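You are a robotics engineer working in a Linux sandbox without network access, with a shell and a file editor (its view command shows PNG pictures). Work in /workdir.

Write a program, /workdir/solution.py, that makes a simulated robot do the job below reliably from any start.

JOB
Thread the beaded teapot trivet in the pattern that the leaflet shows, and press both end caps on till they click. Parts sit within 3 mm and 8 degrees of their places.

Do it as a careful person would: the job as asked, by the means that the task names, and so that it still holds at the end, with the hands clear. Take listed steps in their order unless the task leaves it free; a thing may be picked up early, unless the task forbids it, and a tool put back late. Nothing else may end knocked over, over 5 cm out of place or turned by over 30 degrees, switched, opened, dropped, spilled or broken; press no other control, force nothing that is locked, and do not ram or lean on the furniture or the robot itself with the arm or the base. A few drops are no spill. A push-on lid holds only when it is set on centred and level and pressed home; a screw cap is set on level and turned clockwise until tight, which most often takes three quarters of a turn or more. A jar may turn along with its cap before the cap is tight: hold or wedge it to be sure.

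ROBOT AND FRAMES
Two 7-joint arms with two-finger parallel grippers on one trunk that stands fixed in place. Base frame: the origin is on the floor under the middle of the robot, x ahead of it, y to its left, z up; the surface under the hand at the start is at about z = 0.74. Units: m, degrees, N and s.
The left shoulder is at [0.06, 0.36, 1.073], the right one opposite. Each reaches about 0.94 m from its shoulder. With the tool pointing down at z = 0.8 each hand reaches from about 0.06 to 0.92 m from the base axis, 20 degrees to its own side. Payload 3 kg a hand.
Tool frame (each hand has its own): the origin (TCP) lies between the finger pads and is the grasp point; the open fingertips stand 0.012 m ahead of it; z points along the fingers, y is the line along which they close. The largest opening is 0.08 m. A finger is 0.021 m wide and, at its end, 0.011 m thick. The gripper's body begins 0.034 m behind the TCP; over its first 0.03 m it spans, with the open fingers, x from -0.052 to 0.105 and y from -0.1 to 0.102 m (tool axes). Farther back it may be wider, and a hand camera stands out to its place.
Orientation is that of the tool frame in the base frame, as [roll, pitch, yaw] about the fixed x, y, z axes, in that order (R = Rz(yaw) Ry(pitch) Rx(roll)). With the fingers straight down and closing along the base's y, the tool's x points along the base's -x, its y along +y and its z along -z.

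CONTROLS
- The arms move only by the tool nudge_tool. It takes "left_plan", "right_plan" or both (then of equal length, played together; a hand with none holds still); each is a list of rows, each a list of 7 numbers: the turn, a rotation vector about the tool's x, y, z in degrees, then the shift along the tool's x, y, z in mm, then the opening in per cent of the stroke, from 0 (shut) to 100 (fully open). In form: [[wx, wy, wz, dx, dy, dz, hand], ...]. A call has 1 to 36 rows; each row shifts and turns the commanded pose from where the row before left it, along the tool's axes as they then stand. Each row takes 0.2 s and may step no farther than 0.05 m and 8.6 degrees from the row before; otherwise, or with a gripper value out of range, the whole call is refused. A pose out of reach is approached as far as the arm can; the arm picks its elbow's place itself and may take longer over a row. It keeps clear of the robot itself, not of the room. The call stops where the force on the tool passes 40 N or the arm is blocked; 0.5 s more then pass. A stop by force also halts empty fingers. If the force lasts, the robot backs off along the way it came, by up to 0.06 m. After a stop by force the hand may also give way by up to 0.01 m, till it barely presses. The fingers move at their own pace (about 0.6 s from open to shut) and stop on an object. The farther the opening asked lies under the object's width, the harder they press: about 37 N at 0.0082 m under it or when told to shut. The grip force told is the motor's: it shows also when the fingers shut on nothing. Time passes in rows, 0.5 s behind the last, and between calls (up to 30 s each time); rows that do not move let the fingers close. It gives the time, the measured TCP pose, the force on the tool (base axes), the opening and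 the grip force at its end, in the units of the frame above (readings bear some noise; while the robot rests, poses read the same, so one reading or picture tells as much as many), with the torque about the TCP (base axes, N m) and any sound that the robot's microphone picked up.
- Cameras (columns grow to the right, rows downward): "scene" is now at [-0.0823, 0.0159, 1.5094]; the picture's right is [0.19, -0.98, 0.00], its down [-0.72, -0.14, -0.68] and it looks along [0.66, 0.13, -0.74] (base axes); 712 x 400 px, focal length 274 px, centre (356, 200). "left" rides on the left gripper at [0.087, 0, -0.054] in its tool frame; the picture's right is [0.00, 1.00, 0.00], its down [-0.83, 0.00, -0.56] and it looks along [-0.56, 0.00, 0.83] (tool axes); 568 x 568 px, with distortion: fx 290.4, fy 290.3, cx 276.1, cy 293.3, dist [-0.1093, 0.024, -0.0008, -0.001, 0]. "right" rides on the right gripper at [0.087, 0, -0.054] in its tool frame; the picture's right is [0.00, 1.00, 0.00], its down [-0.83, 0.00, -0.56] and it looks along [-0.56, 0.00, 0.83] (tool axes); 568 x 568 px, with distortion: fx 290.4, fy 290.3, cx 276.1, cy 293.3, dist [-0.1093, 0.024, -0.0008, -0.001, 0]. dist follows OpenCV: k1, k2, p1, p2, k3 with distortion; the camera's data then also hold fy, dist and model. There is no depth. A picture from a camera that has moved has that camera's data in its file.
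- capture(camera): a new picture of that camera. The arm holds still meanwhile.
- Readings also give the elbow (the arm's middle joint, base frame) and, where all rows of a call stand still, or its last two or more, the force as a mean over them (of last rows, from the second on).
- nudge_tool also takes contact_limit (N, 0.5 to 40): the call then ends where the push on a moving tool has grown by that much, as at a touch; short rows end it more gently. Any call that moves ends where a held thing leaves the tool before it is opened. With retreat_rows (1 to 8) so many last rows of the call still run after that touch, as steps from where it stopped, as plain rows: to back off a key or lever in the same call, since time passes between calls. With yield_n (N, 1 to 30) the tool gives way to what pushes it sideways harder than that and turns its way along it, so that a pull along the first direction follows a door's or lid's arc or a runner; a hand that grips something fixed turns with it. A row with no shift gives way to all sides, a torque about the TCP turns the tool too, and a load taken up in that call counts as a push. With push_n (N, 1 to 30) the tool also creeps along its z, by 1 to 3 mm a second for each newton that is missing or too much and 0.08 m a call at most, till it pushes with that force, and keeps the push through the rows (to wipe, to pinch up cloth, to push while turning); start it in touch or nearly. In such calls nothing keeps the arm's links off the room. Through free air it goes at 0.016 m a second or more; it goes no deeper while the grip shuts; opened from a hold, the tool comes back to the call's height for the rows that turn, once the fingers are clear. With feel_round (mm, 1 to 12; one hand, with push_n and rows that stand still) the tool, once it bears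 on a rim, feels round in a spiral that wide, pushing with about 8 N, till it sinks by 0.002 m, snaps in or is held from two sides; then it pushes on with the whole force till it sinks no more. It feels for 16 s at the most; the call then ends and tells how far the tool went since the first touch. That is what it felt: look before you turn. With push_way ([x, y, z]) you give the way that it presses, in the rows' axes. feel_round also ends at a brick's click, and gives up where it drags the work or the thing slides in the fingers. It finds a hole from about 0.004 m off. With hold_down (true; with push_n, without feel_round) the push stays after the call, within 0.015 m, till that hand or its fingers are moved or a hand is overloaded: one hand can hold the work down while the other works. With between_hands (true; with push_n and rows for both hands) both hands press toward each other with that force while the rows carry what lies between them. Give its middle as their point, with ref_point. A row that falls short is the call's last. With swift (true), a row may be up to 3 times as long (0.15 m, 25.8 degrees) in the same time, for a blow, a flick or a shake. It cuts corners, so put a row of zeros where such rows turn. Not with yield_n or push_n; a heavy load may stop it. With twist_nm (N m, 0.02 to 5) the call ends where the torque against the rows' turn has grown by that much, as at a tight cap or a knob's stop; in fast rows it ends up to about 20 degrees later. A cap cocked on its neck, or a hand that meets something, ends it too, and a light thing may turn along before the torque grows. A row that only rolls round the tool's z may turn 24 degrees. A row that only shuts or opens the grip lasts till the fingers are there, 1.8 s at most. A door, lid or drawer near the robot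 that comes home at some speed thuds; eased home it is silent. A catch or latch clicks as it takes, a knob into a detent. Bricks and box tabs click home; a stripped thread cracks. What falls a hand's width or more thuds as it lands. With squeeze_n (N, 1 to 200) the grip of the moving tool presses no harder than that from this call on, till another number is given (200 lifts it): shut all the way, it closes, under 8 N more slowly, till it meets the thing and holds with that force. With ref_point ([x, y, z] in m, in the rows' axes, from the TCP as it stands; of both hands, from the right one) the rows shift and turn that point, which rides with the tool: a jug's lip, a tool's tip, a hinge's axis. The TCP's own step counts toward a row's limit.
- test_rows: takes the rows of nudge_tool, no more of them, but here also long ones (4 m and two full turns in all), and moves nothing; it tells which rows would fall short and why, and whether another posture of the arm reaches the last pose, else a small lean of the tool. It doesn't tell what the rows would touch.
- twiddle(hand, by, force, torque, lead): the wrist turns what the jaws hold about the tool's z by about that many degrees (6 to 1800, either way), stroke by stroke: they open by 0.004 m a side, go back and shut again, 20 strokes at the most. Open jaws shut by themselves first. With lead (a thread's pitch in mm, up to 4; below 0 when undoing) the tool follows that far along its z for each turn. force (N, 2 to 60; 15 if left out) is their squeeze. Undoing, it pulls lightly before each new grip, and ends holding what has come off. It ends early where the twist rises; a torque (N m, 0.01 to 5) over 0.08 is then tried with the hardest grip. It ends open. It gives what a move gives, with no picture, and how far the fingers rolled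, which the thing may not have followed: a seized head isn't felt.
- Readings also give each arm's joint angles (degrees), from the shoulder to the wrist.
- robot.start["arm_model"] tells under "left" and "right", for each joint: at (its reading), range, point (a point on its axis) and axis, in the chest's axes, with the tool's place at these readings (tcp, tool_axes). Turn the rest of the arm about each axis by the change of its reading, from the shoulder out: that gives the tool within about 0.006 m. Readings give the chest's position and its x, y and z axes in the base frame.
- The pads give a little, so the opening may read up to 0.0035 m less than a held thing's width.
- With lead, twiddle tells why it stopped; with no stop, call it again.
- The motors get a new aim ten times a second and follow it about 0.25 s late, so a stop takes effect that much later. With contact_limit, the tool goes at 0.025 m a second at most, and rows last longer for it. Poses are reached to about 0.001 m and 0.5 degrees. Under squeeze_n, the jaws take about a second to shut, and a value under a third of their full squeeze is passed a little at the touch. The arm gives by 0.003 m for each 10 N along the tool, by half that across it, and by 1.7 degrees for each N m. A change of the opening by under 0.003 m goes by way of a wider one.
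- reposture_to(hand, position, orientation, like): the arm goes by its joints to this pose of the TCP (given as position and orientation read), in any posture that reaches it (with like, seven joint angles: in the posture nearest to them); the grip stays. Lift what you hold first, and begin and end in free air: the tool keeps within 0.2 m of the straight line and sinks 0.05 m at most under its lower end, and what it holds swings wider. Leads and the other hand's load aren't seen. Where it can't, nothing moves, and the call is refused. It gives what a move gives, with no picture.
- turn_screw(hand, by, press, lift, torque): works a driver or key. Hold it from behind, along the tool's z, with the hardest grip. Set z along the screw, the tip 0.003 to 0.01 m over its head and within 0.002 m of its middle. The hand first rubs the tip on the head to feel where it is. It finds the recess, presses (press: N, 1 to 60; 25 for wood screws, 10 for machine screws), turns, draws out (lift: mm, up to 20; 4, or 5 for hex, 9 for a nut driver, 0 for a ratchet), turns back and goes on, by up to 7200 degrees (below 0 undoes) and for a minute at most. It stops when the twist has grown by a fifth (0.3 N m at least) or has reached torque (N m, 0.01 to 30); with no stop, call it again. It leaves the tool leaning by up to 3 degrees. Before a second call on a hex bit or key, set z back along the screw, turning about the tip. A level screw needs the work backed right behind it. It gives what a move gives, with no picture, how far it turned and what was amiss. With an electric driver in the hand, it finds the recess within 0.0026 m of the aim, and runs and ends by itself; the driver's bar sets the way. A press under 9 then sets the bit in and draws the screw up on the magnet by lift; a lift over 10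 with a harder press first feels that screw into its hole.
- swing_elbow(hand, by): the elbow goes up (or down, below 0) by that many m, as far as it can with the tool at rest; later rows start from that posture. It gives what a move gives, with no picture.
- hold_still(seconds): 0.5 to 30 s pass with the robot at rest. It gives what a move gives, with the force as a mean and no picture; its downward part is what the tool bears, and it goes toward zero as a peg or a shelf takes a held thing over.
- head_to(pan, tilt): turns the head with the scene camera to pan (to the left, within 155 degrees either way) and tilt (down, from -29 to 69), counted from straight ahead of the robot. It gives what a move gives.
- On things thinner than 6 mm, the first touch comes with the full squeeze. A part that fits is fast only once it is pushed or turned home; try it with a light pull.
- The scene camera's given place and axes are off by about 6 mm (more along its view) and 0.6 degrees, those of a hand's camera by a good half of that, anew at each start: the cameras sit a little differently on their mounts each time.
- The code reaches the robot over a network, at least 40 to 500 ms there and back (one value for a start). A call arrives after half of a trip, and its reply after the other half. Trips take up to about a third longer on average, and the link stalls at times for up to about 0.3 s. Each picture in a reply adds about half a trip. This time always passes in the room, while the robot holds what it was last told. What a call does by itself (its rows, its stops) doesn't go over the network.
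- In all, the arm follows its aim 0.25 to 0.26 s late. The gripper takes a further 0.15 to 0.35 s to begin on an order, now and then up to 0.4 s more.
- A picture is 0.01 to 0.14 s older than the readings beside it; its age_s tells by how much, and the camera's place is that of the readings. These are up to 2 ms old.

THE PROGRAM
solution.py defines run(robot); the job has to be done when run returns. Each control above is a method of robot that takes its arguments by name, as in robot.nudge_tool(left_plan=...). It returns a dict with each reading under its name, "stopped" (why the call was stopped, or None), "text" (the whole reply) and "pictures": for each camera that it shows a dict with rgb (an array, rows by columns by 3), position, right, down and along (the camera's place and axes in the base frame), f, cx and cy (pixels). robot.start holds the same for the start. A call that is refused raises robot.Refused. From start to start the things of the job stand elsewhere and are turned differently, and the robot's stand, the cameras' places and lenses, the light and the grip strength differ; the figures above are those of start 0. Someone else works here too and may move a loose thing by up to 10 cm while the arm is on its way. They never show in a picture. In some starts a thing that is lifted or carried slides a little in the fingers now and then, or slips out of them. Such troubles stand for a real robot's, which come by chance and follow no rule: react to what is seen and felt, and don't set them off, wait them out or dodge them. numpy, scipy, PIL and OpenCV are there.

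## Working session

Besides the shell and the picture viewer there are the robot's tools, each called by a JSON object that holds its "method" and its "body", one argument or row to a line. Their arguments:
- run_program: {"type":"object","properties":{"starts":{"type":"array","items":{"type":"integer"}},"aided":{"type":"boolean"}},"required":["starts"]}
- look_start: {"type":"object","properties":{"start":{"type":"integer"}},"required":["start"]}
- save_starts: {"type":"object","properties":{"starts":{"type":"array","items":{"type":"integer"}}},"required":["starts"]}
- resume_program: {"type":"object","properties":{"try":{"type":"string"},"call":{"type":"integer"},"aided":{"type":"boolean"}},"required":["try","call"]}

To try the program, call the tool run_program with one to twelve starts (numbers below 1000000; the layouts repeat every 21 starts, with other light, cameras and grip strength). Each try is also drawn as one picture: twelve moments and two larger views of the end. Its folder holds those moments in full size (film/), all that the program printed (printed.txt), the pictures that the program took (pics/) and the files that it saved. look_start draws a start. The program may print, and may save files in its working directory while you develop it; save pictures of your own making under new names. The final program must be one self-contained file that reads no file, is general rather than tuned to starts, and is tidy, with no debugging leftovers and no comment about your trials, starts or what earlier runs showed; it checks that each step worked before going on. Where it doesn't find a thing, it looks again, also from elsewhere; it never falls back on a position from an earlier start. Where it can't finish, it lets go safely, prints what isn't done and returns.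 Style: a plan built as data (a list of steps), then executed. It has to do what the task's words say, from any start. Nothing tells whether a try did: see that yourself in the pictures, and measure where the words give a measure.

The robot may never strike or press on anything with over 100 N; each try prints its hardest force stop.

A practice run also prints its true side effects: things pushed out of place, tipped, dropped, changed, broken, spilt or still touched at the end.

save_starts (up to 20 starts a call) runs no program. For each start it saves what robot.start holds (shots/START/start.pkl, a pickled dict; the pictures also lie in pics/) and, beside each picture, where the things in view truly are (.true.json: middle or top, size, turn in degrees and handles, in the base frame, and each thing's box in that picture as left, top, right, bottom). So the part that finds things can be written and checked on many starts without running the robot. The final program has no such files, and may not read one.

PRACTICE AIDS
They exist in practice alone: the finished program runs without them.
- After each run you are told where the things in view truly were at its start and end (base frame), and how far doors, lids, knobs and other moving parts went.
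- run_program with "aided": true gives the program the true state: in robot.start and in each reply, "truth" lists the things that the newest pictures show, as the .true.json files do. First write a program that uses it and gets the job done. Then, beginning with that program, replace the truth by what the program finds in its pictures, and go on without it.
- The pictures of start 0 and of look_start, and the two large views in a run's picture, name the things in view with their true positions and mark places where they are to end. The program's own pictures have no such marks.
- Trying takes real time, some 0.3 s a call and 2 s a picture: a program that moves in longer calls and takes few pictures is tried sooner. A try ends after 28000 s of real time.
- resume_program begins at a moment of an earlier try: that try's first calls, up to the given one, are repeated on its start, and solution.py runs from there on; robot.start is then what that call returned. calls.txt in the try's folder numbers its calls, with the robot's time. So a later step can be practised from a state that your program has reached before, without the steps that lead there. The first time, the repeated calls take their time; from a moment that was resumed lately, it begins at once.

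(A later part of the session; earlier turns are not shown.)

```bash
cd /workdir; cat src/f_world.py src/g_grip.py
```

```text
# ---------------------------------------------------------------- what is where


@dataclass(eq=False)
class Part:
    """A loose part.  The last of its axes runs through its hole; a bar's first runs along it."""
    kind: Kind
    centre: np.ndarray
    axes: np.ndarray = field(default_factory=lambda: np.eye(3))
    evidence: list = field(default_factory=list)
    last_view: View = None
    inspected: bool = False
    credit: float = 0.0

    @property
    def tilt(self):
        return angle_between(self.axes[:, 2], UP)

    @property
    def is_upright(self):
        return self.tilt < (3.5 if self.kind.shape == "bar" else 14)

    @property
    def size(self):
        return np.array([BAR_LENGTH if self.kind.shape == "bar" else self.kind.width, self.kind.width, self.kind.height])

    @property
    def upright_size(self):
        """How tall the part is as it lies."""
        if self.kind.shape == "bar":
            return np.abs(self.axes[2, 1:]) @ (self.kind.width, self.kind.height)
        return self.kind.height if self.is_upright else self.kind.width

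    @property
    def grip_width(self):
        return self.kind.height if self.kind.shape == "bar" and self.tilt > 45 else self.kind.width

    @property
    def grip_width_in_hand(self):
        return self.kind.height if self.kind.shape == "bar" and abs(self.axes[1, 2]) > 0.7 else self.kind.width

    @property
    def trust(self):
        if self.kind.shape == "bar":
            return 3.0
        return self.credit + sum(4 * (s.support - 0.7) * min(2 * blob_score(s.view, s.kind, s.point), 1) for s in self.evidence)

    def set_axis(self, axis):
        self.axes = np.column_stack([*across(axis), axis])

    def judge_axis(self, views):
        """Finds how a bead or cap lies.  A bead that hides its hole is on its side."""
        if self.kind is CAP:
            axis, score = cap_axis(self.centre, views)
            note('axis', self.kind.name, axis, round(score, 2), len(views))
            self.set_axis(axis if score > 5 + 2 * len(views) else UP)
        else:
            axis, score = bead_axis(self.kind, self.centre, views)
            note('axis', self.kind.name, axis, round(score, 2), len(views))
            self.set_axis(axis if score > 0.25 else unit([0.0, 1.0, 0.01]))
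        if self.is_upright:
            self.set_axis(UP)

    def square_in_hand(self):
        """What closing fingers do to a part given in the tool frame: they centre it, and square a bar."""
        self.centre[1] = 0.0
        if self.kind.shape == "bar":
            way = unit(self.axes[:, 0] * [1, 0, 1])
            closing = 1 + np.abs(self.axes[1, 1:]).argmax()
            pressed = np.array([0.0, np.sign(self.axes[1, closing]), 0.0])
            self.axes = bar_axes(way, pressed if closing == 2 else np.cross(way, pressed))

    def settle(self):
        """How a part comes to lie when it is let go of on the board."""
        self.credit = 1.0
        if self.kind.shape == "bar":
            way = unit(self.axes[:, 0] * [1, 1, 0])
            self.axes = bar_axes(way, UP if self.tilt < 45 else np.cross(way, UP))
        elif self.tilt < 25:
            self.set_axis(UP)

    def spheres(self, margin):
        """The part as spheres [x, y, z, radius]."""
        if self.kind.shape != "bar":
            return np.array([[*self.centre, self.kind.width / 2 + margin]])
        half = self.size / 2 - 0.002
        local = np.array(list(product(np.linspace(-1, 1, 26), np.linspace(-1, 1, 3), (-1, 1)))) * half
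        return spheres(self.centre + local @ self.axes.T, 0.0025 + margin)


def spheres(points, radius):
    points = np.asarray(points, float).reshape(-1, 3)
    return np.column_stack([points, np.full(len(points), radius)])


def line(start, end, step=0.004):
    return np.linspace(start, end, int(np.linalg.norm(np.subtract(end, start)) / step) + 2)


def seat_of(step):
    """The height of the middle of the pattern's part at this step, once it is on."""
    kind, rod = PATTERN[step]
    below = [k.height for k, r in PATTERN[:step] if r is None or r == (rod or 0)]
    return BASE_Z + sum(below) + kind.height / 2


class World:
    """The board, the row of rods with what is on it, and the loose parts."""

    def __init__(self, board):
        self.board = board
        self.frame = np.array([*(board + JIG_PLACE), 0.0])
        self.done = 0
        self.parts = []
        self.failed = []
        self.last_place = {}

    def seated(self, step):
        """The part of a step of the pattern, in its place on the rods."""
        kind, rod = PATTERN[step]
        if rod is None:
            return Part(kind, np.array([*self.frame[:2], seat_of(step)]), bar_axes(row_way(self.frame)))
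        return Part(kind, rod_point(self.frame, rod, seat_of(step)))

    def covered(self):
        """Up to what height each rod is filled."""
        return [BASE_Z + sum(k.height for k, r in PATTERN[:self.done] if r in (None, rod)) for rod in range(4)]

    def trivet_box(self):
        low = np.array([self.frame[0] - 0.013, self.frame[1] - 0.078, BASE_Z])
        return np.array([low, [low[0] + 0.026, low[1] + 0.156, max(self.covered()) + 0.001]])

    def wanted(self, kind):
        return sum(k is kind for k, _ in PATTERN[self.done:])

    def loose(self, kind):
        """The parts of a kind that are surely there, the best seen first."""
        parts = sorted((p for p in self.parts if p.kind is kind), key=lambda p: -p.trust)
        return [p for p in parts if p.trust > 0.9][:self.wanted(kind)]

    def all_loose(self):
        return [part for kind in ROUND_KINDS + BAR_KINDS for part in self.loose(kind)]

    def missing(self):
        return [kind for kind in ROUND_KINDS + BAR_KINDS if len(self.loose(kind)) < self.wanted(kind)]

    def forget(self, part):
        self.parts.remove(part)
        self.last_place[part.kind] = part.centre

    def in_jig(self, places):
        return np.all(np.abs(places[..., :2] - self.board - JIG_PLACE) < JIG_HALF + 0.004, axis=-1)

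    def taken(self, places):
        """Places where the jig or a bar is, so that no bead or cap can be."""
        taken = self.in_jig(places)
        for bar in (p for p in self.parts if p.kind.shape == "bar"):
            offset = (places - bar.centre) * [1, 1, 0]
            along = offset @ bar.axes[:, 0]
            aside = np.linalg.norm(offset - along[..., None] * bar.axes[:, 0], axis=-1)
            taken = taken | (np.abs(along) < BAR_LENGTH / 2 + 0.004) & (aside < 0.015)
        return taken

    def notice(self, views):
        """Brings the loose parts up to date with new pictures."""
        for kind in BAR_KINDS:
            if self.wanted(kind):
                self.notice_bar(kind, views)
        for view in views:
            self.notice_round_parts(view)

    def notice_round_parts(self, view):
        for sighting in find_round_parts(view, self.board, self.taken):
            near = [p for p in self.parts if p.kind is sighting.kind and sighting.miss(p.centre) < 0.012]
            part = min(near, key=lambda p: sighting.miss(p.centre), default=None)
            if part is None:
                part = Part(sighting.kind, sighting.point)
                self.parts.append(part)
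            elif part.last_view is view:
                continue
            elif sighting.miss(part.centre) > 0.003:
                if sighting.support < 0.85:
                    continue
                part.evidence, part.inspected = [], False
            part.evidence = part.evidence[-5:] + [sighting]
            part.centre, part.last_view = locate(part.evidence, self.board), view
        for part in [p for p in self.parts if p.kind.shape != "bar" and p.last_view is not view]:
            if self.in_plain_sight(view, part, part.centre) and blob_score(view, part.kind, part.centre) < 0.15:
                self.forget(part)

    def in_plain_sight(self, view, part, point):
        """Whether nothing that is known hides a point of a part from a camera."""
        ray, distance = unit(point - view.place), np.linalg.norm(point - view.place)
        others = self.standing([p for p in self.parts if p is not part], self.done)
        offsets = others[:, :3] - view.place
        hides = (np.linalg.norm(np.cross(offsets, ray), axis=1) < others[:, 3] + 0.002) & (offsets @ ray < distance)
        return distance < 0.33 and ray[2] < -0.5 and not hides.any() and view.sees(point + circle(ray, 8) * 0.012).all()

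    def notice_bar(self, kind, views):
        known = next((p for p in self.parts if p.kind is kind), None)
        leeway = np.array([0.01, 0.01, 0.002, 2.0, 8.0])

        def confirmed(centre, axes, slack):
            holes = [hole for view in views if np.linalg.norm(view.place - centre) < 0.36
                     for hole in sight_holes(view, kind, centre, axes, slack)]
            level = bar_axes(unit(axes[:, 0] * [1, 1, 0]))
            resting = np.array([*centre[:2], BOARD_Z + kind.height / 2 if centre[2] > BOARD_Z else centre[2]])
            return fit_bar(kind, resting, level, holes, leeway) if holes else (centre, axes, [])

        def count(holes):
            return len({number for number, _, _ in holes})

        if known is not None and known.tilt < 30:
            centre, axes, holes = confirmed(known.centre, known.axes, 0.004)
            expected = sum(any(self.in_plain_sight(view, known, mouth) for view in views)
                           for mouth in hole_mouths(kind, known.centre, known.axes))
            if count(holes) >= max(2, expected):
                known.centre, known.axes, known.last_view = centre, axes, views[-1]
                return
            if expected < 2:
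                return
        guesses = [guess for view in views if (guess := find_bar(view, kind, self.board, self.in_jig))]
        fits = [confirmed(centre, axes, 0.006) for centre, axes in guesses]
        centre, axes, holes = max(fits, key=lambda fit: len(fit[2]), default=(None, None, []))
        if count(holes) >= 3:
            self.parts = [p for p in self.parts if p is not known] + [Part(kind, centre, axes, last_view=views[-1])]
        elif known is not None and known.tilt < 30:
            self.forget(known)

    def standing(self, parts, steps):
        """The rods, the pattern's first steps on them, and loose parts, as spheres with a safety margin."""
        rods = [spheres(line(rod_point(self.frame, rod, BASE_Z), rod_point(self.frame, rod, tip - 0.002), 0.005), 0.0055)
                for rod, tip in enumerate(ROD_TIPS)]
        return np.concatenate(rods + [self.seated(step).spheres(0.002) for step in range(steps)]
                              + [part.spheres(0.001) for part in parts])

    def fixtures(self):
        """The jig and the pegs as spheres."""
        middle = self.board + JIG_PLACE
        jig = [[*(middle + (JIG_HALF - 0.002) * (u, v)), JIG_Z - 0.002]
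               for u, v in product(np.linspace(-1, 1, 7), np.linspace(-1, 1, 29))]
        pegs = [[*(self.board + peg), BOARD_Z + 0.003] for peg in PEGS]
        return np.concatenate([spheres(jig, 0.0035), spheres(pegs, 0.0045)])

    def surroundings(self):
        """The ropes and the board's edges as spheres."""
        x, y = self.board
        ropes = [spheres(line([x + dx, y + start, TABLE_Z + 0.0078], [x + dx, y + end, TABLE_Z + 0.0078]), radius)
                 for dx, start, end, radius in ROPES]
        corners = [[*(self.board + BOARD_HALF * sign), BOARD_Z] for sign in ((-1, -1), (1, -1), (1, 1), (-1, 1))]
        return np.concatenate(ropes + [spheres(line(a, b, 0.006), 0.0005) for a, b in zip(corners, corners[1:])])

    def distance_to_rods(self, part):
        rods = np.array([rod_point(self.frame, rod, 0.0)[:2] for rod in range(4)])
        return np.linalg.norm(part.spheres(0)[:, None, :2] - rods, axis=-1).min()

    def obstacles(self, without, finished=False, loose=True):
        """All that a hand must keep clear of; with the trivet as it is now, or as it will be."""
        others = [part for part in self.parts if loose and part is not without]
        steps = len(PATTERN) - 1 if finished else self.done
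        return np.concatenate([self.standing(others, steps), self.fixtures(), self.surroundings()])
# ---------------------------------------------------------------- choosing grips and places

LEANS = np.array(list(product((0, -8, 8, -15, 15, -22, 22, -28, 28, 36, 44), (0, -7, 7, -14, 14))), float)
YAWS = np.arange(-200.0, 111.0, 10.0)  # of the left hand; the right hand's are their mirror image
THREAD_YAW = -90.0
CARRY_Z, CARRY_STEP, CLIMB_STEP = 0.800, 0.015, 0.022
BOX_CORNERS = np.array(list(product((0, 1), repeat=3)))


@dataclass(eq=False)
class Grip:
    """Where a hand takes a part or sets it down, and from what height above that it may come fast."""
    arm: Arm
    pose: np.ndarray
    opening: float
    cost: float
    hover: float = 0.06

    @property
    def above(self):
        return shifted(self.pose, UP * self.hover)


def clear_of_floor(world, poses, boxes):
    """Whether the hand stays above the board and the table, and in front of the leaflet."""
    corners = boxes[:, BOX_CORNERS, np.arange(3)].reshape(-1, 3)
    points = poses[:, None, :3] + corners @ tool_axes(poses).transpose(0, 2, 1)
    floor = np.where(on_board(world.board, points, -0.001), BOARD_Z, TABLE_Z) + np.where(corners[:, 2] > 0, 0.0012, 0.004)
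    return np.all((points[..., 2] > floor) & (points[..., 0] < world.board[0] + LEAFLET_X - 0.005), axis=1)


def room_for_boxes(poses, boxes, obstacles):
    """How far boxes that ride with the hand stay clear of spheres."""
    obstacles = obstacles[np.linalg.norm(obstacles[:, None, :3] - poses[:, :3], axis=-1).min(1) < 0.22]
    local = ((obstacles[:, :3] - poses[:, None, :3]) @ tool_axes(poses)).astype(np.float32)
    room = np.ones(len(poses))
    for low, high in boxes.astype(np.float32):
        outside = np.maximum(np.maximum(low - local, local - high), 0)
        gaps = np.sqrt(np.einsum("nmi,nmi->nm", outside, outside)) - obstacles[:, 3]
        room = np.minimum(room, gaps.min(1, initial=1.0))
    return room


def room_for_arm(arm, poses, boxes, obstacles):
    """How far the hand, the wrist and the forearm stay clear of spheres."""
    wrist, forearm, _ = arm.posture(poses)
    along = tool_axes(poses)[..., 2]
    back = poses[:, :3] - WRIST_BACK * along
    bulge = wrist - arm.side * 0.055 * unit(np.cross(UP, forearm))
    tall = obstacles[obstacles[:, 2] > 0.83]
    room = room_for_boxes(poses, boxes, obstacles)
    for start, span, radius in ((back, 0.07 * along, 0.047), (back, wrist - back, 0.06),
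                                (wrist, -0.25 * forearm, 0.06), (bulge, -0.15 * forearm, 0.055)):
        offsets, span = tall[:, :3] - start[:, None], span[:, None]
        offsets -= np.clip(dot(offsets, span) / dot(span, span), 0, 1)[..., None] * span
        room = np.minimum(room, (np.linalg.norm(offsets, axis=-1) - radius - tall[:, 3]).min(1))
    return room


def best_pose(world, arm, poses, costs, width, obstacles, own=None):
    """The cheapest of these poses that the arm reaches with room for its open fingers, or None."""
    for lift in (0.0, 0.17):
        keep = arm.reaches(poses + [0, 0, lift, 0, 0, 0])
        poses, costs = poses[keep], costs[keep]
        if not len(poses):
            return None
    costs = costs + 0.5 * ~arm.reaches(poses, spare=0.012)
    best = None
    for opening, extra in ((width + 0.014, 0.0), (width + 0.007, 0.5)):
        boxes = hand_boxes(opening, width)
        order = np.argsort(costs)
        for batch in np.array_split(order, len(order) // 48 + 1):
            if best is not None and costs[batch[0]] + extra >= best.cost:
                break
            batch = batch[clear_of_floor(world, poses[batch], boxes)]
            if not len(batch):
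                continue
            room = room_for_arm(arm, poses[batch], boxes, obstacles)
            if own is not None:
                room = np.minimum(room, room_for_boxes(poses[batch], boxes[6:], own))
            total = np.where(room > 0, costs[batch] + extra + 400 * np.maximum(0.004 - room, 0), np.inf)
            if total.min() < (best.cost if best else np.inf):
                best = Grip(arm, poses[batch[total.argmin()]], opening, total.min())
    while best is not None and best.hover < 0.15:
        if room_for_arm(arm, best.above[None], hand_boxes(best.opening), obstacles)[0] > 0.007:
            break
        best.hover += 0.03
    return best


def tilts_after(part, axes):
    """For hands with these axes round a part: its tilt once the hand has taken each of the leans."""
    ups = tool_axes(np.column_stack([np.zeros((len(LEANS), 4)), LEANS]))[:, 2]
    cosines = (part.axes[:, 2] @ axes) @ ups.T
    return np.degrees(np.arccos(np.clip(cosines if part.kind is CAP else np.abs(cosines), -1, 1)))


def grip_poses(arm, part, upright_only):
    """Poses of a hand round a part, with their costs."""
    leans = LEANS[:1] if upright_only else LEANS
    if part.kind.shape == "bar":
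        way = part.axes[:, 0]
        yaws = np.degrees(np.arctan2(way[1], way[0])) + np.arange(-360, 361, 180)
        leans = leans[leans[:, 1] == 0]
        offsets = (0, 0.02, 0.04) if upright_only else (0, 0.02, 0.04, 0.055, 0.066, 0.073)
        offsets, depth = np.unique(np.outer(offsets, (1, -1))), 0.014 - part.upright_size / 2
    else:
        way, yaws, offsets, depth = np.zeros(3), arm.side * YAWS, (0,), 0.0055 if part.kind is CAP else 0.003
    choices = [(yaw, *lean, offset, lift) for yaw, lean, offset, lift in product(yaws, leans, offsets, (0, 0.0015, 0.003, 0.005))]
    yaw, pitch, roll, offset, lift = np.array(choices).T
    poses = np.column_stack([part.centre + offset[:, None] * way + lift[:, None] * UP, yaw, pitch, roll])
    axes = tool_axes(poses)
    poses[:, :3] -= depth * axes[..., 2]
    costs = (0.003 * np.abs(arm.side * yaw - THREAD_YAW) + 0.02 * np.abs(pitch) + 0.04 * np.abs(roll)
             + 20 * np.abs(offset) + 200 * lift)
    if part.kind.shape != "bar":
        costs += 0.1 * tilts_after(part, axes)[:, LEANS[:, 1] == 0].min(1)
        costs[depth - lift * axes[:, 2, 2] > 0.0086] = np.inf
    return poses[costs < np.inf], costs[costs < np.inf]


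def thread_pose(world, arm, step, held, height):
    """The pose that has a held part over its place on the rods, with the hand at this height."""
    pose = np.array([0, 0, 0, arm.side * THREAD_YAW + world.frame[2], 0, 0])
    pose[:3] = world.seated(step).centre - tool_axes(pose) @ held
    return at_height(pose, height)


def threading_arms(world, arms):
    """The arms that reach all the rods with ease."""
    poses = np.array([[*rod_point(world.frame, rod, z), 0, 0, 0] for rod in (0, 3) for z in (0.868, TRAVEL_Z)])
    able = [arm for arm in arms if arm.reaches(poses + [0, 0, 0, arm.side * THREAD_YAW, 0, 0], spare=0.02).all()]
    return able or [min(arms, key=lambda arm: np.linalg.norm(arm.shoulder[:2] - world.frame[:2]))]


def choose_grip(world, arms, part, direct, obstacles, like=None):
    """The best grip on a part, or None.  With a `direct` grip the part can go straight on to the rods."""
    if direct and not part.is_upright:
        return None
    grips = []
    for arm in threading_arms(world, arms) if direct else arms:
        poses, costs = grip_poses(arm, part, direct)
        for earlier, weight in [(grip, 2.0) for grip in world.failed] + [(like, -1.5)]:
            if earlier is not None and earlier.arm is arm:
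                spread = (0.015, 0.015, 0.015, 25, 25, 25) if weight > 0 else (0.015, 0.015, 0.015, 8, 8, 8)
                costs = costs + weight * np.exp(-np.sum(((poses - earlier.pose) / spread) ** 2, axis=1))
        own = part.spheres(0.001) if part.kind.shape == "bar" else None
        grips.append(best_pose(world, arm, poses, costs + 0.4 * arm.parked, part.grip_width, obstacles, own))
    return min(filter(None, grips), key=lambda grip: grip.cost, default=None)


def carried(held, pose):
    """A part that is given in the tool frame, with the hand at this pose."""
    axes = tool_axes(pose)
    return Part(held.kind, pose[:3] + axes @ held.centre, axes @ held.axes)


def choose_spot(world, arms, arm, held, avoid=()):
    """Where and how to set a held part down, as upright as can be and easy to take from there; or None."""
    obstacles = np.concatenate([world.obstacles(None, finished=True), spheres(avoid, 0.03)])
    tree = KDTree(obstacles[:, :2])
    spots = plane_grid(world.board - BOARD_HALF + 0.03, world.board + BOARD_HALF - 0.029, 0.0, 0.015).reshape(-1, 3)
    tilts = tilts_after(held, np.eye(3)) + 0.05 * np.abs(LEANS[:, 1])
    reach = np.linspace(-1, 1, 9)[:, None] * (BAR_LENGTH / 2 - 0.008) if held.kind.shape == "bar" else np.zeros((1, 1))
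    for number in np.argsort(tilts)[:12]:
        poses, costs = [], []
        for yaw in arm.side * YAWS[2::3]:
            if held.kind.shape == "bar":
                yaw = round(yaw / 30) * 30
            pose = np.array([0, 0, 0, yaw, *LEANS[number]])
            part = carried(held, pose)
            points = (spots[:, None] + reach * part.axes[:, 0])[..., :2]
            distance, nearest = tree.query(points)
            free = (distance - obstacles[nearest, 3]).min(1) - held.kind.width / 2
            edge = (BOARD_HALF - np.abs(points - world.board)).min((1, 2))
            place = spots - part.centre + UP * (BOARD_Z + part.upright_size / 2 + 0.003)
            cost = (30 * np.maximum(0.03 - free, 0) + 15 * np.maximum(0.09 - edge, 0) + 0.002 * abs(yaw - arm.pose[3])
                    + 2 * np.linalg.norm(place[:, :2] - arm.pose[:2], axis=1))
            usable = (free > 0.008) & (edge > 0.025)
            poses.append(np.column_stack([place, np.tile(pose[3:], (len(place), 1))])[usable])
            costs.append(cost[usable])
        poses, costs = np.concatenate(poses), np.concatenate(costs)
        lying = poses[:, :3] + tool_axes(poses) @ held.centre
        handy = np.any([other.reaches(np.column_stack([lying, np.tile([other.side * THREAD_YAW, 0, 0], (len(lying), 1))]), 0.025)
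                        for other in threading_arms(world, arms)], axis=0)
        costs += 5 * ~handy
        fallback = None
        for _ in range(25):
            spot = best_pose(world, arm, poses, costs, held.grip_width_in_hand, obstacles) if len(poses) else None
            if spot is None:
                break
            part = carried(held, spot.pose)
            part.axes = bar_axes(unit(part.axes[:, 0] * [1, 1, 0])) if held.kind.shape == "bar" else np.eye(3)
            again = choose_grip(world, arms, part, True, obstacles)
            if again is not None and again.cost < 1.6:
                return spot
            fallback = fallback or spot
            keep = (np.linalg.norm(poses[:, :3] - spot.pose[:3], axis=1) > 0.025) | (np.abs(poses[:, 3] - spot.pose[3]) > 100)
            poses, costs = poses[keep], costs[keep]
        if fallback is not None:
            return fallback
    return None


def low_path(world, arm, held, goal):
    """Poses that take a held part to a pose, slowly and as low as can be, so that it stays near if it slips."""
    half = np.abs(held.axes) @ held.size / 2
    droop = 0.01 + 0.4 * (half[0] + abs(held.centre[0])) if held.kind.shape == "bar" else 0.0
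    boxes = np.concatenate([hand_boxes(arm.gap), [[held.centre - half, held.centre + half + droop * UP]]])
    obstacles = world.obstacles(None)
    heights = np.arange(CARRY_Z, 0.99, 0.01)
    change = goal - arm.pose
    count = int(max(np.linalg.norm(change[:2]) / CARRY_STEP, np.abs(change[3:]).sum() / 7.5)) + 2
    shares = np.linspace(0, 1, count)
    for late in (0.0, 0.5):
        turned = np.maximum(shares - late, 0) / (1 - late)
        if late:
            shares = np.linspace(0, 1, 2 * count)
            turned = np.maximum(shares - late, 0) / (1 - late)
        track = arm.pose + np.column_stack([np.outer(shares, change[:3]), np.outer(turned, change[3:])])
        needed = np.full(len(track), heights[0])
        for height in heights:
            poses = at_height(track, height)
            free = (room_for_arm(arm, poses, boxes, obstacles) > 0.008) & clear_of_floor(world, poses, boxes[:-1])
            needed[~free] = height + 0.01
        needed[-1] = goal[2] if goal[2] > 0.89 else max(needed[-1], goal[2])
        rows = np.arange(len(track))
        track[:, 2] = (needed - CLIMB_STEP * np.abs(rows[:, None] - rows)).max(1)
        if arm.reaches(track, spare=-0.003, least_bend=5).all():
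            break
    note('path', len(track), late, np.round(track[:, 2] * 1000).astype(int))
    return np.vstack([arm.line_to(track[0], CLIMB_STEP)[:-1], track, track[-1]])
```

```bash
cd /workdir; cat src/e_arm.py src/d_frame.py
```

```text
# ---------------------------------------------------------------- arms

UPPER_ARM, FOREARM, FOREARM_SLANT = 0.3266, 0.3927, 12.1
WRIST_BACK, WRIST_OFFSET = 0.207, 0.088
MAX_SPAN = 0.714
STROKE = 0.080
TRAVEL_Z = 0.935
GENTLE, FIRM = 3, 200  # squeezes; a round part that slips from a hard squeeze shoots away


class Trouble(Exception):
    """A step did not work; it may be tried again after a new look."""


class Arm:
    """One arm: what it reaches, how it moves, and what its camera sees."""

    def __init__(self, robot, name):
        self.robot, self.name = robot, name
        self.side = 1.0 if name == "left" else -1.0
        self.reply = robot.start
        self.shoulder = np.add(robot.start["chest position"], robot.start["arm_model"][name]["point"][0])
        self.pose = self.measured(0.0)
        self.opening = min(self.gap, STROKE)
        self.mount = np.zeros(6)
        self.error = self.misreading = np.zeros(3)
        self.rest = np.array([0.40, self.side * 0.44, 1.04, 0, 0, 0])
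        self.max_span = MAX_SPAN

    def reading(self, key):
        return self.reply[f"{self.name}_{key}"]

    @property
    def gap(self):
        return self.reading("finger_gap")

    def measured(self, yaw_near):
        axes = Rotation.from_euler("xyz", self.reading("orientation"), degrees=True).as_matrix()
        return pose_from(self.reading("position"), axes, yaw_near)

    def posture(self, poses):
        """Wrist centre, forearm direction and the wrist's outward direction, with the elbow up."""
        along = tool_axes(poses)[..., 2]
        back = poses[..., :3] - WRIST_BACK * along
        forearm = back - self.shoulder
        for _ in range(4):
            outward = unit(forearm - dot(forearm, along)[..., None] * along)
            wrist = back - WRIST_OFFSET * outward
            line = unit(wrist - self.shoulder)
            span = np.linalg.norm(wrist - self.shoulder, axis=-1, keepdims=True)
            cosine = (span ** 2 + FOREARM ** 2 - UPPER_ARM ** 2) / (2 * span * FOREARM)
            dip = np.arccos(np.clip(cosine, -1, 1)) + np.radians(FOREARM_SLANT)
            forearm = line * np.cos(dip) - unit(UP - line * line[..., 2:]) * np.sin(dip)
        return wrist, forearm, outward

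    def reaches(self, poses, spare=0.0, least_bend=17):
        wrist, forearm, outward = self.posture(poses)
        span = np.linalg.norm(wrist - self.shoulder, axis=-1)
        axes = tool_axes(poses)
        heading = np.degrees(np.arctan2(forearm[..., 1], forearm[..., 0]))
        twist = np.degrees(np.arctan2(-dot(outward, axes[..., 1]), -dot(outward, axes[..., 0])))
        twist += 360 * np.round((poses[..., 3] - heading - twist) / 360)
        bend = angle_between(forearm, axes[..., 2]) + 14 * (axes[..., 2, 2] < -0.999)
        turn = self.side * twist
        return (span < self.max_span - spare) & (span > 0.27) & (bend > least_bend) & (turn > -197) & (turn < 107)

    def send(self, rows, **options):
        self.reply = self.robot.nudge_tool(**{f"{self.name}_plan": rows}, **options)
        return self.reply

    def line_to(self, goal, step):
        """Poses along a straight line that ease off toward its end."""
        turn = np.linalg.norm(goal[3:] - self.pose[3:]) + 0.3 * np.abs(goal[4:] - self.pose[4:]).sum()
        length = max(np.linalg.norm(goal[:3] - self.pose[:3]) / step, turn / 7.5, 1e-6)
        tail = [share for share in (0.5, 0.2, 0.06) if share < 0.6 * length]
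        while sum(tail) > 0.8 * length:
            tail.pop(0)
        count = int(np.ceil(length - sum(tail)))
        shares = np.cumsum([(length - sum(tail)) / count] * count + tail) / length
        return self.pose + shares[:, None] * (goal - self.pose)

    def follow(self, path, **options):
        """Moves through poses, one to a row.  True if it got to the last, False if it was stopped or fell short."""
        for first in range(0, len(path), 36):
            poses = np.vstack([self.pose, path[first:first + 36]])
            axes = tool_axes(poses)
            turns = Rotation.from_matrix(axes[:-1].transpose(0, 2, 1) @ axes[1:]).as_rotvec(degrees=True)
            shifts = np.einsum("nij,ni->nj", axes[:-1], np.diff(poses[:, :3], axis=0)) * 1000
            grip = np.full((len(turns), 1), 100 * self.opening / STROKE)
            reply = self.send(np.hstack([turns, shifts, grip]).tolist(), **options)
            now = self.measured(poses[-1, 3])
            astray = np.linalg.norm(now[:3] - poses[-1, :3]) > 0.012 or np.abs(now[3:] - poses[-1, 3:]).max() > 4
            if reply["stopped"] or "out of reach" in reply["text"] or astray:
                self.pose = self.measured((poses[-1, 3] + self.pose[3]) / 2)
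                return False
            self.pose = poses[-1]
        return True

    def move(self, goal, step=0.04, **options):
        return self.follow(self.line_to(np.asarray(goal, float), step), **options)

    def set_opening(self, opening, squeeze=FIRM):
        self.opening = float(np.clip(opening, 0.0, STROKE))
        self.send([[0, 0, 0, 0, 0, 0, 100 * self.opening / STROKE]] * 2, squeeze_n=squeeze)

    def raise_elbow(self):
        """Wide turns of the wrist take the elbow aside, where the arm reaches less and is in its own way."""
        if abs(self.reading("joint angles")[2]) > 30:
            before = self.reading("joint angles")
            self.reply = self.robot.swing_elbow(hand=self.name, by=0.3)
            note('elbow', self.name, before, self.reading("joint angles"), np.subtract(self.reading('position'), self.pose[:3]) * 1000)

    def look(self):
        """Takes a picture; its camera also tells where the hand truly is."""
        view = View(self.robot.capture(camera=self.name)["pictures"][self.name], self.mount, self.gap)
        self.error = view.tool_place - self.pose[:3]
        self.misreading = view.tool_place - self.reading("position")
        return view

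    def true_place(self):
        return self.reading("position") + self.misreading

    def aim(self, pose):
        """What to command for the hand to be at a pose near its last picture."""
        return shifted(pose, -self.error)

    def go(self, goal, step=0.04):
        """Moves through free air, where nothing ought to stop the hand."""
        for _ in range(3):
            if self.move(goal, step):
                return
            if self.reply["stopped"]:
                raise Trouble(f"the {self.name} hand was stopped: {self.reply['stopped']}")
        self.max_span -= 0.002
        raise Trouble(f"the {self.name} hand did not get there")

    def rise(self, step=0.03):
        if self.pose[2] < TRAVEL_Z - 0.003:
            self.go(at_height(self.pose, TRAVEL_Z), step)

    def travel(self, goal):
        """Goes up, across above the trivet, and down to a pose; by way of a nearer place if the reach asks it."""
        self.rise()
        self.raise_elbow()
        above = at_height(goal, max(goal[2], TRAVEL_Z))
        path = self.pose + np.linspace(0.05, 0.95, 19)[:, None] * (above - self.pose)
        if not self.reaches(path, spare=-0.002, least_bend=5).all():
            near = self.shoulder + unit((above[:3] - self.shoulder) * [1, 1, 0]) * 0.58
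            near[2] = max(above[2], self.pose[2])
            for pose in (self.pose, above):
                self.go(np.array([*near, np.clip(pose[3] * self.side, -180, 60) * self.side, 0, 0]))
        self.go(above)
        if above[2] > goal[2]:
            self.raise_elbow()
            self.go(goal, 0.03)

    def viewpoint(self, target, yaw, pitch, distance, lowest=TRAVEL_Z, slant=22):
        """A pose within reach from which the camera has the target in the clear part of its picture."""
        pose = np.array([0, 0, 0, yaw, pitch, 0], float)
        sight = CAMERA_PLACE + distance * np.array([-np.sin(np.radians(slant)), 0.0, np.cos(np.radians(slant))])
        pose[:3] = target - tool_axes(pose) @ sight
        pose[2] = max(pose[2], lowest)
        inward = unit((self.shoulder - pose[:3]) * [1, 1, 0])
        for pull in np.arange(0.0, 0.3, 0.01):
            if self.reaches(shifted(pose, pull * inward), spare=0.01):
                return shifted(pose, pull * inward)
        return None

    @property
    def parked(self):
        return np.linalg.norm(self.pose[:3] - self.rest[:3]) < 0.02

    def park(self):
        if not self.parked:
            self.travel(self.rest)
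# ---------------------------------------------------------------- seeing the rods and the bars


def row_way(frame):
    """The direction of the row of rods.  A frame is [x, y, turn] of that row's middle."""
    return np.array([-np.sin(np.radians(frame[2])), np.cos(np.radians(frame[2])), 0.0])


def rod_point(frame, rod, z):
    return np.array([frame[0], frame[1], z]) + ROD_OFFSETS[rod] * row_way(frame)


def fit_frame(views, guess, covered, search):
    """Finds the row of rods within `search` of a guess, from their sides above the heights `covered`."""
    step = 0.00025
    shifts = np.arange(-1.5 * search - 0.012, 1.5 * search + 0.012, step)
    half = round(ROD_RADIUS / step)
    responses, slopes = [], []
    for view, rod in product(views, range(4)):
        heights = np.arange(ROD_TIPS[rod] - 0.006, max(covered[rod] + 0.002, ROD_TIPS[rod] - 0.07), -0.003)
        points = np.array([rod_point(guess, rod, z) for z in heights]).reshape(-1, 3)
        points = points[view.sees(points) & (np.linalg.norm(points - view.place, axis=1) < 0.3)]
        points = points[unit(view.place - points)[:, 2] < 0.95]
        if len(points):
            sideways = unit(np.cross(points - view.place, UP))
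            line = points[:, None] + sideways[:, None] * shifts[:, None]
            colours = cv2.GaussianBlur(view.sample(view.rgb, line), (0, 0), sigmaX=1.5, sigmaY=0.6)
            edge = edge_strength(colours, 1.0)
            wood = likeness(view.sample(view.tints, line), ROD) ** 0.3
            responses.append(np.sqrt(np.roll(edge, half, 1) * np.roll(edge, -half, 1)) * wood)
            swing = np.radians(np.cross(UP, ROD_OFFSETS[rod] * row_way(guess)))
            slopes.append(np.column_stack([sideways[:, :2], sideways @ swing]))
    if not responses:
        return None
    responses, slopes = np.concatenate(responses), np.concatenate(slopes)
    index = np.arange(len(slopes))
    moves = np.arange(-search, search + 1e-6, 0.001)
    trials = np.array(list(product(moves, moves, np.arange(-4.0, 4.1))))
    columns = np.round((trials @ slopes.T - shifts[0]) / step).astype(int).clip(0, len(shifts) - 1)
    fit = trials[np.sqrt(responses)[index, columns].mean(1).argmax()]
    near = responses ** 2 * (np.abs(shifts - (slopes @ fit)[:, None]) < 0.0015)
    strength = np.sqrt(near.max(1))
    near = np.maximum(near - 0.5 * near.max(1, keepdims=True), 0) + 1e-12
    found = near @ shifts / near.sum(1)
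    for _ in range(6):
        weight = np.minimum(strength / 3, 1) / (1 + ((found - slopes @ fit) / 0.0004) ** 2)
        hold = np.diag([0.3, 0.3, 0.0003])
        fit = np.linalg.lstsq(np.vstack([slopes * weight[:, None], hold]), np.r_[found * weight, 0, 0, 0], rcond=None)[0]
    note('frame', guess + fit, len(weight), np.mean(weight > 0.5), np.median(np.abs(found - slopes @ fit)))
    return guess + fit if np.mean(weight > 0.5) > 0.35 else None


def bar_axes(way, normal=UP):
    """A bar's own axes: along its length, across it, and through its holes."""
    side = unit(np.cross(normal, way))
    return np.column_stack([way, side, np.cross(way, side)])


def hole_mouths(kind, centre, axes):
    return centre + ROD_OFFSETS[:, None] * axes[..., None, :, 0] + kind.height / 2 * axes[..., None, :, 2]


def hole_score(view, kind, mouths, normal=UP):
    """How far the picture has dark spots in a bar's wood at these places."""
    ring = circle(normal, 12)
    inner, outer = (view.sample(view.tints, mouths[..., None, :] + ring * radius) for radius in (0.0018, 0.0066))
    contrast = np.sort(outer[..., 2] - inner[..., 2], axis=-1)[..., :8].mean(-1)
    return np.clip(contrast / 0.5, 0, 1) * np.sqrt(likeness(outer, kind)).mean(-1)


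def find_bar(view, kind, board, taken):
    """A bar that lies flat, by its row of holes: middle and axes, or None."""
    grid = search_grid(view, board, 0.0015, reach=0.36)
    grid[:, 2] = BOARD_Z + kind.height
    places = grid[view.sample(cv2.GaussianBlur(likeness(view.tints, kind), (0, 0), 4), grid) > 0.15]
    places = places[view.sees(places) & ~taken(places)]
    holes = np.array(list(islice(peaks(places, hole_score(view, kind, places), 0.2, 0.012), 20)))
    best, least = None, 2.9
    for first, second in combinations(holes, 2):
        span = np.linalg.norm(second - first)
        for apart in (1, 2, 3):
            if abs(span / (apart * 0.036) - 1) > 0.12:
                continue
            pitch = (second - first) / apart
            for before in range(4 - apart):
                mouths = first + (np.arange(4)[:, None] - before) * pitch
                hit = np.linalg.norm(mouths[:, None] - holes, axis=-1).min(1) < 0.004
                body = mouths.mean(0) + np.array([-1.9, -1, 0, 1, 1.9])[:, None] * pitch
                wood = np.sqrt(likeness(view.sample(view.tints, body), kind))
                score = hit.sum() + wood.mean() - 0.6
                if score > least and (hit.all() or wood[[0, -1]].min() > 0.45 and view.sees(body).all()):
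                    middle = view.place + (mouths.mean(0) - view.place) * 0.036 / np.linalg.norm(pitch)
                    best, least = (middle - UP * kind.height / 2, bar_axes(unit(pitch))), score
    return best


def sight_holes(view, kind, centre, axes, slack=0.003):
    """The holes of a bar that show near where they are thought to be: [(hole's number, line of sight)]."""
    found = []
    for number, mouth in enumerate(hole_mouths(kind, centre, axes)):
        rim = mouth + circle(axes[:, 2], 8) * 0.005
        if view.sees(rim).all() and unit(view.place - mouth) @ axes[:, 2] > 0.33:
            steps = np.arange(-slack, slack + 1e-6, 0.001)
            near = mouth + np.array(list(product(steps, steps))) @ axes[:, :2].T
            score = hole_score(view, kind, near, axes[:, 2])
            weight = np.maximum(score - 0.9 * score.max(), 0) + 1e-9
            middle, radius, support = fit_circle(view, weight @ near / weight.sum(), axes[:, 2], HOLE_RADIUS, 0.0015, 0.0002)
            if score.max() > 0.15 and support > 0.6 and abs(radius / HOLE_RADIUS - 1) < 0.3:
                found.append((number, view.place, unit(middle - view.place)))
    return found


def fit_bar(kind, centre, axes, holes, leeway):
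    """Moves a bar so that its holes lie on the lines of sight.  `leeway` is how far it may shift and turn."""
    numbers, places, rays = (np.array(column) for column in zip(*holes))

    def moved(values):
        return centre + axes @ values[:3], axes @ Rotation.from_rotvec([0, *values[3:]], degrees=True).as_matrix()

    def misses(values):
        angles = np.cross(unit(hole_mouths(kind, *moved(values * leeway))[numbers] - places), rays)
        return np.concatenate([angles.ravel() / 0.0015, values])

    centre_now, axes_now = moved(least_squares(misses, np.zeros(5), loss="cauchy").x * leeway)
    missed = np.linalg.norm(np.cross(hole_mouths(kind, centre_now, axes_now)[numbers] - places, rays), axis=1)
    return centre_now, axes_now, [hole for hole, miss in zip(holes, missed) if miss < 0.0015]


def bar_end_heights(view, kind, frame, seat):
    """How far each half of a threaded bar is above its seat, by its far edge; None where that is not seen."""
    way, middle = row_way(frame), np.array([frame[0], frame[1], seat])
    back = np.cross(way, UP)
    back *= np.sign(back @ (middle - view.place))
    lifts = np.arange(-0.008, 0.09, 0.0005)
    heights = []
    for side in (1, -1):
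        edge = middle + side * np.linspace(0.025, 0.07, 15)[:, None] * way + (back * kind.width + UP * kind.height) / 2
        points = edge[:, None] + lifts[:, None] * UP
        inside, outside = (likeness(view.sample(view.tints, points + back * k), kind) ** 0.15 for k in (-0.001, 0.001))
        score = np.median((inside - outside) * view.sees(points), axis=0)
        weight = np.maximum(score - 0.8 * score.max(), 0) * (np.abs(lifts - lifts[score.argmax()]) < 0.005)
        heights.append(weight @ lifts / weight.sum() if score.max() > 0.3 else None)
    return heights
```

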